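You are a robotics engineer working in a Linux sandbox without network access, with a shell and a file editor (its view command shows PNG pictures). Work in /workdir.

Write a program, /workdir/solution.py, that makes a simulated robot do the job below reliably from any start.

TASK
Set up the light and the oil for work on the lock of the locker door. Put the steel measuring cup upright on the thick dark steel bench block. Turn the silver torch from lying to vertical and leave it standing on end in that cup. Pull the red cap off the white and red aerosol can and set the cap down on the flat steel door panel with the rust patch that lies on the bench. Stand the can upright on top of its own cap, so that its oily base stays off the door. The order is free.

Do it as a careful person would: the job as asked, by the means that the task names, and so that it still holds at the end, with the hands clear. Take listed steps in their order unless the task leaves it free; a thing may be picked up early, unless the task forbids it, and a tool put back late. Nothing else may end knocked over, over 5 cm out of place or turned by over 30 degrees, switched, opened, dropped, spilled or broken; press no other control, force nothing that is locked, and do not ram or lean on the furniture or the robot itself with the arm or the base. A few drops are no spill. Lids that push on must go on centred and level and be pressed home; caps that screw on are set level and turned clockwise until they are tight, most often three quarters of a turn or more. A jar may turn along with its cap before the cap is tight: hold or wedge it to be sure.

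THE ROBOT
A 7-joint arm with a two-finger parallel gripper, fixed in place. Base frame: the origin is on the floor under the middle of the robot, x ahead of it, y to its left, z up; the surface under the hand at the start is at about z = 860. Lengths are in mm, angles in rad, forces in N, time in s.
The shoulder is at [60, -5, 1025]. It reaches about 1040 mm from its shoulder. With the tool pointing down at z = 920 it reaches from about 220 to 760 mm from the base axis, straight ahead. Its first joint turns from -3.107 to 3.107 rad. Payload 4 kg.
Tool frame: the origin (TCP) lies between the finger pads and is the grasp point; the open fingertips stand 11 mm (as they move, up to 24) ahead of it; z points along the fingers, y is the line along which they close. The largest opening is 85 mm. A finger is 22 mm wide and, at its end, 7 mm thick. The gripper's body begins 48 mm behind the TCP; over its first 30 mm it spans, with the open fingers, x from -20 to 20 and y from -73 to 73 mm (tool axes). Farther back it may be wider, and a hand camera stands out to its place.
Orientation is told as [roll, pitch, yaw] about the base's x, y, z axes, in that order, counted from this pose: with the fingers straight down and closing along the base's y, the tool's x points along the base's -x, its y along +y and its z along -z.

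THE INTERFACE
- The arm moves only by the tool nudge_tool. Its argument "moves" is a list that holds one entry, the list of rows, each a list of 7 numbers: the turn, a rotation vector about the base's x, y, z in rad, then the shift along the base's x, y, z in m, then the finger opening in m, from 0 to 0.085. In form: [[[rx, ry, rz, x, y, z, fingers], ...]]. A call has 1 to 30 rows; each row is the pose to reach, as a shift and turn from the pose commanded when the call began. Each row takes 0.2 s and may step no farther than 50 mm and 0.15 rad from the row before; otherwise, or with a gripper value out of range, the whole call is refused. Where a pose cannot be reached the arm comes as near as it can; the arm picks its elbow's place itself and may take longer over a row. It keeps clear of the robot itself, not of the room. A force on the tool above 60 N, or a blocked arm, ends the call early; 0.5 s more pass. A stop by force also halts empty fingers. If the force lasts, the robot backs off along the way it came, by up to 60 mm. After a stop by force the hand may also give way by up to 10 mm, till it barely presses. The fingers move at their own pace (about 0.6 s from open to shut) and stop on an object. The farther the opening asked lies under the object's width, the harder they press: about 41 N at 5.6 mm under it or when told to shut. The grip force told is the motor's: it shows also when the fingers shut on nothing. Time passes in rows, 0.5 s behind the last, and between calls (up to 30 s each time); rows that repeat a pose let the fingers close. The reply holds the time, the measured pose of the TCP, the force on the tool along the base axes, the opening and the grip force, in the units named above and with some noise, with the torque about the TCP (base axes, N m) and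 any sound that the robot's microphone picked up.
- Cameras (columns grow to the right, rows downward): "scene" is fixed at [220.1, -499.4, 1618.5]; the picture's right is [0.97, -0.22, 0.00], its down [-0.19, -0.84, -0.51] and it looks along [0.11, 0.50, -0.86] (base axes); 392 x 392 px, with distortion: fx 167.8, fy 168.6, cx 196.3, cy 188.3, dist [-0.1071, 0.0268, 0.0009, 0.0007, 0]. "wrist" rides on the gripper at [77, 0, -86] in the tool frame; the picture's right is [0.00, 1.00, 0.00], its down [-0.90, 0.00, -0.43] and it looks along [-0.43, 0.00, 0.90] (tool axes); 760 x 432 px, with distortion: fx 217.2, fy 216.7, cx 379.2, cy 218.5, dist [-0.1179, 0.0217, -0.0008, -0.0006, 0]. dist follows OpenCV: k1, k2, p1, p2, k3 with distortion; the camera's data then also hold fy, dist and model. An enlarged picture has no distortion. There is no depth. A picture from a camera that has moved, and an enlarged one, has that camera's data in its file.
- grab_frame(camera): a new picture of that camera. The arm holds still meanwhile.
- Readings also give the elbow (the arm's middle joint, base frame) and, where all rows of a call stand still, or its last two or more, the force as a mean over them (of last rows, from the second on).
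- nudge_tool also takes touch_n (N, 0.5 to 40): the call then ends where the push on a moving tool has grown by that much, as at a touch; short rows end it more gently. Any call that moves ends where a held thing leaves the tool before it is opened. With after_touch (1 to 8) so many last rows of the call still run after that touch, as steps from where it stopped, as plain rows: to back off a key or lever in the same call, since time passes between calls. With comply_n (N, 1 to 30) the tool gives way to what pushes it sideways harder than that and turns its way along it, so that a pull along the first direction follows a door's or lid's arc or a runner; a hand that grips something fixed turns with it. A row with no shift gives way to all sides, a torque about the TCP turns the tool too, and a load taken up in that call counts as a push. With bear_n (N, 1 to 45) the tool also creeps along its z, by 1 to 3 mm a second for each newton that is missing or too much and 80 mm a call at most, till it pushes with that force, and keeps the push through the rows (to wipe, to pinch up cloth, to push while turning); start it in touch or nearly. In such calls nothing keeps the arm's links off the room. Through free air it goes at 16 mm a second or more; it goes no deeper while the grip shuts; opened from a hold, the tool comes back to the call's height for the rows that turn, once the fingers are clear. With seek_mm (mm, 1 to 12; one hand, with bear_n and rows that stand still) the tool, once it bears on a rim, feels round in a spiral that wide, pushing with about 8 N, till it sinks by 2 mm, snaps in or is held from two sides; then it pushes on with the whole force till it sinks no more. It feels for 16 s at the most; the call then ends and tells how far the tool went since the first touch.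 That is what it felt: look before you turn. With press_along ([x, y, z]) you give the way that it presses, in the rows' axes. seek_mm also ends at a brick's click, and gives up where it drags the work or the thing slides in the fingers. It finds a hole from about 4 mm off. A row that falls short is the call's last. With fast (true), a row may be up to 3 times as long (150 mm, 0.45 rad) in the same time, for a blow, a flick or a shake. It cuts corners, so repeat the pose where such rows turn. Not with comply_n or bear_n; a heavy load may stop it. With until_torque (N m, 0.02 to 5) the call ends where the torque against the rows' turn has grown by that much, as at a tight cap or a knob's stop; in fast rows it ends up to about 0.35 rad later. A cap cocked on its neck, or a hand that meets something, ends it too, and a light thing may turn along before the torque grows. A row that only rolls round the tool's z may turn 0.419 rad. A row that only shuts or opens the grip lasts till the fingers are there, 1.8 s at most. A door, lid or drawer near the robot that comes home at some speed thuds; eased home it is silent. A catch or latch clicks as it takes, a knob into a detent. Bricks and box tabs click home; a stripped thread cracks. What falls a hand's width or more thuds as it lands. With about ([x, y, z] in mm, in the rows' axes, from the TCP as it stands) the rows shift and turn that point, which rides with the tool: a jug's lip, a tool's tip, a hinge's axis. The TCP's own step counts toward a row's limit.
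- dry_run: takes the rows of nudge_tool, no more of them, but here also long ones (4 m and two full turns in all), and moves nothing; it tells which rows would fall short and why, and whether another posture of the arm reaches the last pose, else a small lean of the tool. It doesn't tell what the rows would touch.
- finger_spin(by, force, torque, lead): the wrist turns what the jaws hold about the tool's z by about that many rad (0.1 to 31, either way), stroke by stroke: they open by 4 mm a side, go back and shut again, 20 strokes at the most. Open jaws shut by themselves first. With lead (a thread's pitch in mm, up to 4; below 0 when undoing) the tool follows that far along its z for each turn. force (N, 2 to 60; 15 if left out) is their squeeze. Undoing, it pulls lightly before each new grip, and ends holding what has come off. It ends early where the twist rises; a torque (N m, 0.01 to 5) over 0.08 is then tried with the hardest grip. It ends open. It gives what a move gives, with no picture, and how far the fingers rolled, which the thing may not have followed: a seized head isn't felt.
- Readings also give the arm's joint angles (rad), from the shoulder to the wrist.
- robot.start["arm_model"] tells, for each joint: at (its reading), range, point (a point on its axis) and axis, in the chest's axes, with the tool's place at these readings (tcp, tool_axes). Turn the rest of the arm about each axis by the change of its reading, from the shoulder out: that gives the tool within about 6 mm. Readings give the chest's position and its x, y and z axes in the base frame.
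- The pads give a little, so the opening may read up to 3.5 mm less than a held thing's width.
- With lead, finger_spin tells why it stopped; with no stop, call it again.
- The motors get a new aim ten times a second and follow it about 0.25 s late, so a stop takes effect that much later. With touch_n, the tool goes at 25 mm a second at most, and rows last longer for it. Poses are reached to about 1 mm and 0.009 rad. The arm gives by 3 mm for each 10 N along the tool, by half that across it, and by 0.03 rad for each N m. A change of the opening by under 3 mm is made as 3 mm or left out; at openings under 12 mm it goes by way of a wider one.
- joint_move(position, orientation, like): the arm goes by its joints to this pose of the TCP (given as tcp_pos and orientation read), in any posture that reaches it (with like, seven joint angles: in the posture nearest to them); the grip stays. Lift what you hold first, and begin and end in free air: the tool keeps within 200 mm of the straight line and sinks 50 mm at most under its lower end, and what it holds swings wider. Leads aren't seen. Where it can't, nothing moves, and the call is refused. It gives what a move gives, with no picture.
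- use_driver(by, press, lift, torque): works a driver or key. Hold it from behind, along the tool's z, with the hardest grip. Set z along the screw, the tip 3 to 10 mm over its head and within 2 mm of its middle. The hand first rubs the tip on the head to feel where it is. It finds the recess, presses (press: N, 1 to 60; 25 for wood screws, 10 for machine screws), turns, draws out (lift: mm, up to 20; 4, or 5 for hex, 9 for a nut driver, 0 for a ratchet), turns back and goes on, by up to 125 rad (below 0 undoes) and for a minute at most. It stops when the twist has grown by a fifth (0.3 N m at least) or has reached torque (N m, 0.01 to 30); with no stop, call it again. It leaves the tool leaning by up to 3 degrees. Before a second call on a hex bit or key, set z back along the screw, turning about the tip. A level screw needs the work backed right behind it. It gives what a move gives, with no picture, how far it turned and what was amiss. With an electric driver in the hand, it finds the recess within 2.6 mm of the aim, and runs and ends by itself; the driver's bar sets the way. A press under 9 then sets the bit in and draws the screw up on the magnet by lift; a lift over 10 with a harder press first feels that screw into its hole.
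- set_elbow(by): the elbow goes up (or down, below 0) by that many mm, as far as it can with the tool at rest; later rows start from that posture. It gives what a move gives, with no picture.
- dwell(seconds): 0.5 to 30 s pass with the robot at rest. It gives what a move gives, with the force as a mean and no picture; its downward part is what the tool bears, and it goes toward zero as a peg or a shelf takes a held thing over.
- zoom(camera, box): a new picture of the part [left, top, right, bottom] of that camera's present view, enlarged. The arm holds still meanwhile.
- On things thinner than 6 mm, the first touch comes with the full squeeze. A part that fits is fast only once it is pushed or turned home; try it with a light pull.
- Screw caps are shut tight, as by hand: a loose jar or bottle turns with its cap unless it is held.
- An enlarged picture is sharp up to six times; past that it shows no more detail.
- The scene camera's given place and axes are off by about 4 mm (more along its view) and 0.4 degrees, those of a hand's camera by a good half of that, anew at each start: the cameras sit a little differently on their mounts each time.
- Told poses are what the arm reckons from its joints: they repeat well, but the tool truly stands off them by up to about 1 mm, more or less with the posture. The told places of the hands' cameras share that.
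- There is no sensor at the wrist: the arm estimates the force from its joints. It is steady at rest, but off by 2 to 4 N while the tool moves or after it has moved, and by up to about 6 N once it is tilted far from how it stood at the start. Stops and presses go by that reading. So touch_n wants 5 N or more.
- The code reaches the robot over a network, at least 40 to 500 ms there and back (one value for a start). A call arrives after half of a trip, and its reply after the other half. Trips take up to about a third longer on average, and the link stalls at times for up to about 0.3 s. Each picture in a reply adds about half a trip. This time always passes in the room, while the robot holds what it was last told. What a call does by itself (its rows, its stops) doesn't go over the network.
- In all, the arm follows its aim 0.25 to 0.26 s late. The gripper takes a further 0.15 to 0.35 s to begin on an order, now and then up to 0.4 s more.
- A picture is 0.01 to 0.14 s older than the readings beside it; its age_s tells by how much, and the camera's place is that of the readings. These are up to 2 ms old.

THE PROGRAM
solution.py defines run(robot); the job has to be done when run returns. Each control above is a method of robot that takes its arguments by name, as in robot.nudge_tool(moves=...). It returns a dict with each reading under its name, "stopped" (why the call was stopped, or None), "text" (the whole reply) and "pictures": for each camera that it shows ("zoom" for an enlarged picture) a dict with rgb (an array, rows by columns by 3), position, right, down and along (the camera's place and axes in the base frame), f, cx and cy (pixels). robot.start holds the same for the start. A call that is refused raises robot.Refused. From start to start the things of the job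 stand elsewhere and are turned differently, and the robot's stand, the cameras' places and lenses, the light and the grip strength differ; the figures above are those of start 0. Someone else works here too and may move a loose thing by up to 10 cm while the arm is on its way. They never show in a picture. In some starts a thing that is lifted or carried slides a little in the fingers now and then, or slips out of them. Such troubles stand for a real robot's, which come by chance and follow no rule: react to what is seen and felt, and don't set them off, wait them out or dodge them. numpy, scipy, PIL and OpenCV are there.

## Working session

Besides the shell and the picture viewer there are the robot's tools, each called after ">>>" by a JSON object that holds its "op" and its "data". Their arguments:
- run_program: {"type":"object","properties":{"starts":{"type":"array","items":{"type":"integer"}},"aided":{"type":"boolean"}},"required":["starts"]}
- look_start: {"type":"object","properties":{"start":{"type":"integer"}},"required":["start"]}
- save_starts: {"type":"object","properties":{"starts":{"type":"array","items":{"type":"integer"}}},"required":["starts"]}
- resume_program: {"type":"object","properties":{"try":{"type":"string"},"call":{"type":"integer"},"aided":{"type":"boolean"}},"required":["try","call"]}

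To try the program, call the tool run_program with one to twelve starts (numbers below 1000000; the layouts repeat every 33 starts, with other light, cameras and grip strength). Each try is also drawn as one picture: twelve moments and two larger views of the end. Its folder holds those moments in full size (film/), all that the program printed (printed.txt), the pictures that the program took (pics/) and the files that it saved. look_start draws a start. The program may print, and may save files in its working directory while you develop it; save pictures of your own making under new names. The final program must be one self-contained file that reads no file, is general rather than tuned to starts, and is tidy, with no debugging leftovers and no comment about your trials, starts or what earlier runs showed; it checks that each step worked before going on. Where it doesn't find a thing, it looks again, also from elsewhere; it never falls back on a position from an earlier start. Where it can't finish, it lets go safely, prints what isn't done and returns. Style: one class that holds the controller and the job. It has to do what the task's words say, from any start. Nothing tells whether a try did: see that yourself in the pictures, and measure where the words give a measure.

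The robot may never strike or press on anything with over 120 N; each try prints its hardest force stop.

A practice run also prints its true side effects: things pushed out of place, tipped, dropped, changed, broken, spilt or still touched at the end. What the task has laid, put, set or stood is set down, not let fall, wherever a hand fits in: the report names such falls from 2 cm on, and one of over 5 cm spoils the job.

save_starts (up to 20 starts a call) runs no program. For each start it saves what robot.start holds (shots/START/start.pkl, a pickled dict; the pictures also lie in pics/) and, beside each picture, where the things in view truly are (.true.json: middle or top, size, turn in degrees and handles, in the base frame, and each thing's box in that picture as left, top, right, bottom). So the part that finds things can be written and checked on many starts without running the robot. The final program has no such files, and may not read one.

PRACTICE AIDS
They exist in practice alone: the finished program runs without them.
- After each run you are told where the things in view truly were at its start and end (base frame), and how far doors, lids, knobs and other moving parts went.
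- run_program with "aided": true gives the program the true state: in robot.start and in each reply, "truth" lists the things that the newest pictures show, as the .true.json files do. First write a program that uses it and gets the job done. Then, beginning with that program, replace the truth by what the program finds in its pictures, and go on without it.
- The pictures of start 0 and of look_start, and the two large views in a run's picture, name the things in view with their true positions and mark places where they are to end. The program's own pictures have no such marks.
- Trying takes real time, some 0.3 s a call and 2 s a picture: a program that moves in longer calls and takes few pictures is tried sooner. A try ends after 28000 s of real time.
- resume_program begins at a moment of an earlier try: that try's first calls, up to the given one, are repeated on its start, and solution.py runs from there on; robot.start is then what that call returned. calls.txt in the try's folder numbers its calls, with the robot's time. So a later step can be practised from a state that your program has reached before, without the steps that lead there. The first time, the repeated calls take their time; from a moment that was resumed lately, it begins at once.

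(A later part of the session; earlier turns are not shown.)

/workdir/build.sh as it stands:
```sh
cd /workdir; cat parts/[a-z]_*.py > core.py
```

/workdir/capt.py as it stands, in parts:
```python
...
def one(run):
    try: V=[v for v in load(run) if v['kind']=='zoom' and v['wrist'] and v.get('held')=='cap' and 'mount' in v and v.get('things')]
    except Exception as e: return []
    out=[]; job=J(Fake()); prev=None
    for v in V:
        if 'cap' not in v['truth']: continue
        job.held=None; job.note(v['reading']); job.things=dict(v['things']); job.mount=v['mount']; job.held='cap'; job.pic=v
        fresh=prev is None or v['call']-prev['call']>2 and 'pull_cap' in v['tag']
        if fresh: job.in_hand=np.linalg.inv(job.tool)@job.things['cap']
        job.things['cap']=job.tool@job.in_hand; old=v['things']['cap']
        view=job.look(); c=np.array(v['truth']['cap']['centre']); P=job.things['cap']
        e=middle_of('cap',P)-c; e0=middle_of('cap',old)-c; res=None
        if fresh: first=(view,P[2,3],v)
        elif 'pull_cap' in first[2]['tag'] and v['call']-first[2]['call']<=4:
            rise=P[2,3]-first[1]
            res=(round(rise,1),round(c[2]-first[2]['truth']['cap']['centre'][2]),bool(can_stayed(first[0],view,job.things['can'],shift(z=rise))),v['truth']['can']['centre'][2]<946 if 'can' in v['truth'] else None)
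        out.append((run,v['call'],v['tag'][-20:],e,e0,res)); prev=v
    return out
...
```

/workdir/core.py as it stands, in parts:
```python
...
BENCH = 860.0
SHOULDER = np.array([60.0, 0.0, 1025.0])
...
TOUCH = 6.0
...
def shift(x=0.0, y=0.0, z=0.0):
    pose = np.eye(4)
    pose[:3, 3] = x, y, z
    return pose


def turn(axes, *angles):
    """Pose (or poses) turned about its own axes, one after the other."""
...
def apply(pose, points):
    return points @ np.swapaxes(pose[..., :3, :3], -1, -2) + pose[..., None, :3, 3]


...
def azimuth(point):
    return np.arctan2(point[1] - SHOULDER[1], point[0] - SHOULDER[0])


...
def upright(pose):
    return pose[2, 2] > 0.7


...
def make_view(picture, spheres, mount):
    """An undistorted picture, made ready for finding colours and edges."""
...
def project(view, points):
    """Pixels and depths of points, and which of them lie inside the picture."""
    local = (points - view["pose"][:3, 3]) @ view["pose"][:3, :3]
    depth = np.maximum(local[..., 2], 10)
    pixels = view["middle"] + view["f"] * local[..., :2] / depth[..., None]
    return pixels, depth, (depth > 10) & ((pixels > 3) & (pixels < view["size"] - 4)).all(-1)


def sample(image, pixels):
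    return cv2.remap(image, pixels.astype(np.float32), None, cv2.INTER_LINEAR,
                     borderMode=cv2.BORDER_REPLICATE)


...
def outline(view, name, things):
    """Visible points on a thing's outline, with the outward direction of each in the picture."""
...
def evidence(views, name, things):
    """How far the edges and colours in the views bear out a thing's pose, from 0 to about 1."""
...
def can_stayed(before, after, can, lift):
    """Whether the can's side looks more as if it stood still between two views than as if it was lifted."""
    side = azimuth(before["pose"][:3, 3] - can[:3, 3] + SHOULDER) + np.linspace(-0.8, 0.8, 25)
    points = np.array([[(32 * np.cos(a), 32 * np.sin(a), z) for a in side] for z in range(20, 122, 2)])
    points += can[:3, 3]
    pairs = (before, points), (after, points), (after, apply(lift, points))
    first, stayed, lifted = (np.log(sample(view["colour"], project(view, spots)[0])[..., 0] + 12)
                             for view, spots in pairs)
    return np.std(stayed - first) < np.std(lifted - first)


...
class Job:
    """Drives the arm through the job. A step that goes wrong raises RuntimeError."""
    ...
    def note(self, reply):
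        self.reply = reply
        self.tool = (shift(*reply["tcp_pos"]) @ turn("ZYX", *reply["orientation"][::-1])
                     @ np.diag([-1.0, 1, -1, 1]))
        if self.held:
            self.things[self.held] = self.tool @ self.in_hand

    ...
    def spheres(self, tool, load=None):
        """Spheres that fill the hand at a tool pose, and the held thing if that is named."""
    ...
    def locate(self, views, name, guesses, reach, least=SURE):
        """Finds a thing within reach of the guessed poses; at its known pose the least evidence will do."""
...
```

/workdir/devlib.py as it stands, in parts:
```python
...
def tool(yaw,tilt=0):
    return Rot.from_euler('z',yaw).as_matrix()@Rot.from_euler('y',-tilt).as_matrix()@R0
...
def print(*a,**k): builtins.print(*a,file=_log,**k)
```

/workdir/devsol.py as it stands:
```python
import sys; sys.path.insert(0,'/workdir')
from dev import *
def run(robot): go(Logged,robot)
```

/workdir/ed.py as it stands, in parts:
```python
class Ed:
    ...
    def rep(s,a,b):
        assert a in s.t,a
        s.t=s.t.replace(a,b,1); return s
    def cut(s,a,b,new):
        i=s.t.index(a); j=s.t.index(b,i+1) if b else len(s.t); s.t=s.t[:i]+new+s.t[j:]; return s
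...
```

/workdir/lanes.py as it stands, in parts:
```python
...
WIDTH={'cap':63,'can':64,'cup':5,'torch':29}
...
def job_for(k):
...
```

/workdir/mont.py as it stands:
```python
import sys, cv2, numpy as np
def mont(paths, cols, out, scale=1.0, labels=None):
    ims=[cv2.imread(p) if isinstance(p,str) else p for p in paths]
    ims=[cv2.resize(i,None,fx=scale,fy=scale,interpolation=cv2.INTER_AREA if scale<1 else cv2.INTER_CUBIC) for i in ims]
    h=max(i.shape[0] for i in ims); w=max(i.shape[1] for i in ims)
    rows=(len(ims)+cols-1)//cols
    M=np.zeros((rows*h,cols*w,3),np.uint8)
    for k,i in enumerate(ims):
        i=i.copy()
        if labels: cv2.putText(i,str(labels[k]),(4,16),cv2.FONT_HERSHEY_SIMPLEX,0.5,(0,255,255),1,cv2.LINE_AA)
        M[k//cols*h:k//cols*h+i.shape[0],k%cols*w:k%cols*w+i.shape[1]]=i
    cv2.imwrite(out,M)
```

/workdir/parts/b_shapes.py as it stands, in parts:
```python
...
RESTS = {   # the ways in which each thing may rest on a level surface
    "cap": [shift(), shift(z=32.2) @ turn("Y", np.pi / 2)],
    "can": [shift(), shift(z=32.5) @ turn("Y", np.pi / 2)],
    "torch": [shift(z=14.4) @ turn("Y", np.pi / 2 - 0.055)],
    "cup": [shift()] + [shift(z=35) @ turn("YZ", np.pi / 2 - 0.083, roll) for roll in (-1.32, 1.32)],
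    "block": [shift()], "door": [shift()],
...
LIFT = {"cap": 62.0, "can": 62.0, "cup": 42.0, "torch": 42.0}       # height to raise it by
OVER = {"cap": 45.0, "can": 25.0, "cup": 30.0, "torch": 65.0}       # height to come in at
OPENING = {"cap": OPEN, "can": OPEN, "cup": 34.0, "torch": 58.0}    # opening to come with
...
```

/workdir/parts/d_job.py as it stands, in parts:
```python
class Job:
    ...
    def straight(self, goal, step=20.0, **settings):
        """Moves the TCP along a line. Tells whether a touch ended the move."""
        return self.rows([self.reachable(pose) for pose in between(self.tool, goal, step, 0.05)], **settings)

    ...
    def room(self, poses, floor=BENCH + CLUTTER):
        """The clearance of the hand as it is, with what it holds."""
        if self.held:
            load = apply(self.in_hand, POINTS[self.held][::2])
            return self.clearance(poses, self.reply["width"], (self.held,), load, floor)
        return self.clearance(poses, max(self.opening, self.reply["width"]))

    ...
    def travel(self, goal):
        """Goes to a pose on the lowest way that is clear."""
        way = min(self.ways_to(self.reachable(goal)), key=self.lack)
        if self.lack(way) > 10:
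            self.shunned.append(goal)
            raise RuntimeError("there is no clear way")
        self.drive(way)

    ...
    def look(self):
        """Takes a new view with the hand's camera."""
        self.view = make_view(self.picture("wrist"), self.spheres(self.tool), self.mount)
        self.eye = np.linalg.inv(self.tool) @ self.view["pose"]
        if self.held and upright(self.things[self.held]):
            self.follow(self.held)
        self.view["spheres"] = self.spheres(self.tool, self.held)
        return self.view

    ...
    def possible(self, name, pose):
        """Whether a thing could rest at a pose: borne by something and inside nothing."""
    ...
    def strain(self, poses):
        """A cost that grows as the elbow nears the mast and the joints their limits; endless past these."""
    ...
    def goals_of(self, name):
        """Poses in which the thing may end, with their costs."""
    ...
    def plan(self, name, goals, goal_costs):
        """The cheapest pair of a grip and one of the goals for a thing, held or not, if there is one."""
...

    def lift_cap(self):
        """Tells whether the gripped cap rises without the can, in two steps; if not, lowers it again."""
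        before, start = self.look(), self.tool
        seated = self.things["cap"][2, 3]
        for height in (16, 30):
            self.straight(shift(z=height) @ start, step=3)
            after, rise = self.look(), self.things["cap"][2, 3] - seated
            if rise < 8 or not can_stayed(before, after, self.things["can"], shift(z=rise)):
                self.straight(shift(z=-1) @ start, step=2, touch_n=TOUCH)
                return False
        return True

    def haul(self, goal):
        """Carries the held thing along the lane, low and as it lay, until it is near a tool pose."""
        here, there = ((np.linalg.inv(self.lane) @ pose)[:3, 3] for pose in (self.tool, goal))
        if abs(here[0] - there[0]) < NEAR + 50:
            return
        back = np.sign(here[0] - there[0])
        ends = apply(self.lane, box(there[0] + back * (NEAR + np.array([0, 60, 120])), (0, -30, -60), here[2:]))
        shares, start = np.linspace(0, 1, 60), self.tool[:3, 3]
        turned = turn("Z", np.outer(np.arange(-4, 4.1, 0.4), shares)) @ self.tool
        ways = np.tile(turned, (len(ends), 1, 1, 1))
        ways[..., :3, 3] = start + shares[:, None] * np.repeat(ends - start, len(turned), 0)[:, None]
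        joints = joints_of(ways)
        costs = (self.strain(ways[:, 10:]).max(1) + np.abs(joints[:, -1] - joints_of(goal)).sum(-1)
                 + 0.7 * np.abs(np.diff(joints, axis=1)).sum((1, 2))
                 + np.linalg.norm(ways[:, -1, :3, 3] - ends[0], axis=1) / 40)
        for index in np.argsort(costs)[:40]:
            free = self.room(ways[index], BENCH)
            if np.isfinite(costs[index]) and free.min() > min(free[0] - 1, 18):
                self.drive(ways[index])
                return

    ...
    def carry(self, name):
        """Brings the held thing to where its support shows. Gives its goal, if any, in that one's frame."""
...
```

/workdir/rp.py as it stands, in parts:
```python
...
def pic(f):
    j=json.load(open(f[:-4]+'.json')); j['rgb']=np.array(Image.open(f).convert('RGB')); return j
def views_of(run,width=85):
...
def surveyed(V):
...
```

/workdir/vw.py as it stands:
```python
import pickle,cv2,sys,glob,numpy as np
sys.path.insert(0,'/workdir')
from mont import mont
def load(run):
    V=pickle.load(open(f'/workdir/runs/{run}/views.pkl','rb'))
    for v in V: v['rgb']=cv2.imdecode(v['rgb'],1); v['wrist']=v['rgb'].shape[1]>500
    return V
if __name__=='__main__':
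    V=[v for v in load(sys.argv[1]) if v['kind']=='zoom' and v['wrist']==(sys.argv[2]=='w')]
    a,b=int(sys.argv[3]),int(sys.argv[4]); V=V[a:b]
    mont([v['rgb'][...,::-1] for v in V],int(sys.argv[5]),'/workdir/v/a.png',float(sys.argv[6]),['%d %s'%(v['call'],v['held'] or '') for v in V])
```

```bash
cd /workdir && cat > capt2.py <<'EOF'
import os; os.environ['OMP_NUM_THREADS']=os.environ['OPENBLAS_NUM_THREADS']='1'
import glob,sys,pickle,numpy as np
from multiprocessing import Pool
from vw import load
from core import *
import rp
class Fake: start={'tcp_pos':[400,0,1200],'orientation':[0,0,0],'width':85,'text':''}
def slim(v): return {k:(x if k not in('slopes',) else None) for k,x in v.items()}
def one(run):
    try: V=[v for v in load(run) if v['kind']=='zoom' and v['wrist'] and v.get('held')=='cap' and 'mount' in v and v.get('things')]
    except Exception as e: return []
    out=[]; first=None; job=Job(Fake())
    for v in V:
        if 'cap' not in v['truth'] or 'can' not in v['truth']: continue
        job.note(v['reading']); v['sph']=job.spheres(job.tool); v['tool']=job.tool
        if 'pull_cap' in v['tag'] and (first is None or v['call']-first['call']>2): first=v
        elif first is not None and v['call']-first['call']<=4:
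            out.append((run,first,v,v['truth']['can']['centre'][2]<946,v['truth']['cap']['centre'][2]-first['truth']['cap']['centre'][2]))
    return out
if __name__=='__main__':
    runs=[f.split('/')[1] for f in sorted(glob.glob('runs/*/views.pkl')) if int(f.split('/')[1][:3])>=22]
    R=sum(Pool(2).map(one,runs),[])
    V=rp.views_of('045_start2029',65.5); job,views=rp.surveyed(V); job.locate([V[21]],'cap',[job.things['cap']],130)
    def conv(k): return dict(rp.pic('runs/045_start2029/pics/%03d_zoom.png'%k),sph=V[k]['spheres'],mount=job.mount,things=dict(job.things),tool=V[k]['tool'],call=k)
    R+=[('045_2029',conv(45),conv(48),False,16),('045_2029',conv(84),conv(89),False,43)]
    pickle.dump(R,open('/tmp/lifts.pkl','wb')); print(len(R))
EOF
python3 capt2.py; cat > /tmp/t30.py <<'EOF'
import sys; sys.path.insert(0,'/workdir')
import pickle
from core import *
R=pickle.load(open('/tmp/lifts.pkl','rb')); out=[]
for run,a,b,stay,rise in R:
    before,after=(make_view(v,v['sph'],v['mount']) for v in (a,b)); can=a['things']['can']; lift=shift(z=rise)
    side = azimuth(before["pose"][:3, 3] - can[:3, 3] + SHOULDER) + np.linspace(-0.8, 0.8, 25)
    points = np.array([[(32 * np.cos(t), 32 * np.sin(t), z) for t in side] for z in range(20, 122, 2)])+can[:3,3]
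    pairs = (before, points), (after, points), (after, apply(lift, points))
    first, stayed, lifted = (np.log(sample(view["colour"], project(view, spots)[0])[..., 0] + 12) for view, spots in pairs)
    T=b['things']; T={**T,'cap':shift(z=rise)@can@shift(z=130)}
    ev=[evidence([after],'can',{**T,'can':p}) for p in (can,lift@can)]
    out.append((stay,rise,np.std(stayed-first),np.std(lifted-first),*ev,run,b['call']))
for stay in (True,False):
    for big in (False,True):
        A=[o for o in out if o[0]==stay and (o[1]>25)==big]
        if not A: continue
        r=np.log([o[2]/o[3] for o in A]); d=np.array([o[4]-o[5] for o in A])
        print('stayed',stay,'big',big,len(A),'logratio',np.percentile(r,[0,5,50,95,100]).round(2),'evid diff',np.percentile(d,[0,5,50,95,100]).round(2))
for o in out[-2:]: print(np.round(o[:6],3),o[6:])
EOF
python3 /tmp/t30.py
```

```text
154
stayed True big False 68 logratio [-2.43 -2.36 -2.01 -1.51 -1.2 ] evid diff [-0.06 -0.01  0.11  0.18  0.22]
stayed True big True 68 logratio [-2.15 -2.04 -1.89 -1.57 -1.2 ] evid diff [0.1  0.17 0.34 0.45 0.57]
stayed False big False 17 logratio [0.62 0.66 1.31 1.63 1.85] evid diff [-0.28 -0.22 -0.11 -0.05 -0.04]
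stayed False big True 1 logratio [-0.81 -0.81 -0.81 -0.81 -0.81] evid diff [0.08 0.08 0.08 0.08 0.08]
[ 0.    16.     0.092  0.037  0.274  0.442] ('045_2029', 48)
[ 0.    43.     0.1    0.225  0.241  0.162] ('045_2029', 89)
```

```bash
cd /workdir && cat > /tmp/e3.py <<'EOF'
import sys; sys.path.insert(0,'/workdir')
from ed import Ed
with Ed('parts/d_job.py') as e:
    e.rep('''        if self.held and upright(self.things[self.held]):
''','''        if self.held and upright(self.things[self.held]) and (self.held != "cap" or self.capped):
''')
    e.cut('''    def lift_cap(self):''','''    def haul(self, goal):''','''    def lift_cap(self):
        """Tells whether the gripped cap rises with the fingers and without the can; if not, goes back."""
        before = self.look()
        start, seated = self.tool, self.things["cap"][2, 3]
        self.straight(shift(z=16) @ start, step=3)
        after = self.look()
        rise = self.things["cap"][2, 3] - seated
        if rise > 11 and can_stayed(before, after, self.things["can"], shift(z=rise)):
            return True
        self.straight(shift(z=-1) @ start, step=2, touch_n=TOUCH)
        return False

''')
with Ed('parts/c_see.py') as e:
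    e.rep('''    return np.std(stayed - first) < np.std(lifted - first)''','''    return np.std(stayed - first) < 0.7 * np.std(lifted - first)''')
    e.rep('''looks more as if it stood still between two views than as if it was lifted''','''looks clearly more as if it stood still between two views than lifted''')
EOF
python3 /tmp/e3.py && sh build.sh && awk 'length>112 {print FILENAME": "FNR": "length}' core.py
sed -i "s/job.held='cap'; job.pic=v/job.held='cap'; job.pic=v; job.capped='pull_cap' in v['tag']/" capt.py; timeout 500 python3 capt.py; grep -n "def pull_cap" -A32 core.py
```

```text
496 new rms [1.16 0.86 2.15] max [ 3.9  2.5 15.9] old rms [1.09 0.89 0.83] [5.3 3.3 4.8]
far ('023_start13', 60, 'ke look look picture') [-3.9 -2.5 15.9] [-5.3 -2.4  4.8]
far ('023_start13', 80, 'ke look look picture') [-0.4 -2.1 13.3] [-1.8 -3.2  1.9]
far ('023_start13', 82, 'ee look look picture') [-0.  -2.  13.1] [-1.5 -3.1  1.7]
far ('023_start13', 85, 'ut look look picture') [-0.2 -1.8 13. ] [-1.8 -2.8  1.6]
far ('023_start13', 88, 'ut look look picture') [-0.3 -2.3 13.4] [-1.8 -3.3  2. ]
far ('038_start4', 35, 'ut look look picture') [-0.3  0.6  5. ] [-1.  -0.3  3.9]
152 checks; 16 with the can lifted
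1035:    def pull_cap(self):
1036-        """Pries the cap off: as the fingers shut on it, their tips push the can's shoulder away."""
1037-        pick = shift(z=BENCH + CAP_SEAT + CAP_GRIP - self.tool[2, 3]) @ self.tool
1038-        for offset in CAP_TRIES:
1039-            if "pop" in self.reply["text"]:     # it came loose only as the fingers opened
1040-                offset = CAP_TRIES[-1]
1041-            self.straight(shift(z=offset) @ pick)
1042-            self.grip("cap", 0.0)
1043-            if (offset > 1 or "pop" in self.reply["text"]) and self.lift_cap():
1044-                self.capped = False
1045-                return
1046-            self.held = None
1047-            self.things["cap"] = self.things["can"] @ shift(z=CAP_SEAT)
1048-            self.fingers(80.0)
1049-        raise RuntimeError("the cap does not come off")
1050-
1051-    def lift_cap(self):
1052-        """Tells whether the gripped cap rises with the fingers and without the can; if not, goes back."""
1053-        before = self.look()
1054-        start, seated = self.tool, self.things["cap"][2, 3]
1055-        self.straight(shift(z=16) @ start, step=3)
1056-        after = self.look()
1057-        rise = self.things["cap"][2, 3] - seated
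1058-        if rise > 11 and can_stayed(before, after, self.things["can"], shift(z=rise)):
1059-            return True
1060-        self.straight(shift(z=-1) @ start, step=2, touch_n=TOUCH)
1061-        return False
1062-
1063-    def haul(self, goal):
1064-        """Carries the held thing along the lane, low and as it lay, until it is near a tool pose."""
1065-        here, there = ((np.linalg.inv(self.lane) @ pose)[:3, 3] for pose in (self.tool, goal))
1066-        if abs(here[0] - there[0]) < NEAR + 50:
1067-            return
```

```bash
cd /workdir && cat > lanes3.py <<'EOF'
# offline: sight of the cup and ways, for torches lying anywhere and turned any way
from lanes import *
def one(k):
    job=job_for(k%33)
    if not job: return None
    T=job.things; rng=np.random.default_rng(k); job.k=-1
    for n in ('cap','can','cup'):
        job.opening=job.gape=OPENING[n]; grip,goal=job.plan(n,*job.goals_of(n)); T[n]=goal; job.placed.add(n); job.capped=False
    n='torch'; m=job.lane@shift(rng.uniform(0,600),rng.uniform(-90,40),0)
    T[n]=shift(*m[:2,3],BENCH)@turn('Z',rng.uniform(0,7))@shift(-82)@RESTS[n][0]
    if not job.possible(n,T[n]): return None
    job.opening=job.gape=OPENING[n]; plan=job.plan(n,*job.goals_of(n))
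    if not plan: return k,'noplan'
    grip,goal=plan
    job.tool=T[n]@grip; job.held=n; job.in_hand=np.linalg.inv(grip); job.reply['width']=WIDTH[n]; job.track=[]; job.tools=[]
    try:
        job.straight(shift(z=LIFT[n])@job.tool); g=T['cup']@job.carry(n); job.travel(shift(z=OVER[n])@g@grip)
    except RuntimeError as e: return k,str(e)
    return k,(job.tool[2,0]>0,job.sight,np.minimum(job.strain(np.array(job.tools)),9).max(),job.room(np.array(job.tools),BENCH).min(),len(job.tools))
if __name__=='__main__':
    R=[r for r in Pool(2).map(one,range(132)) if r]; print([r for r in R if isinstance(r[1],str)])
    A=np.array([r[1] for r in R if not isinstance(r[1],str)],float)
    for up in (0,1):
        B=A[A[:,0]==up]; print('camera up',up,len(B),'sight strain room rows; min',B.min(0)[1:].round(2),'mean',B.mean(0)[1:].round(2),'max',B.max(0)[1:].round(2))
EOF
timeout 280 python3 lanes3.py core; timeout 280 python3 lanes3.py core_045
```

```text
[(26, 'noplan'), (30, 'noplan')]
camera up 0 105 sight strain room rows; min [ 0.61  0.29  0.35 27.  ] mean [ 0.83  0.58 13.68 46.92] max [ 1.    2.04 13.94 74.  ]
camera up 1 21 sight strain room rows; min [ 0.59  0.51  7.82 39.  ] mean [ 0.67  0.6  13.62 46.9 ] max [ 0.83  1.01 13.94 55.  ]
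[(26, 'noplan'), (30, 'noplan')]
camera up 0 105 sight strain room rows; min [ 0.61  0.29  0.35 27.  ] mean [ 0.84  0.59 13.68 46.96] max [ 1.    2.04 13.94 74.  ]
camera up 1 21 sight strain room rows; min [ 0.53  0.7   7.82 36.  ] mean [ 0.69  0.93 13.62 46.52] max [ 0.89  1.47 13.94 55.  ]
```

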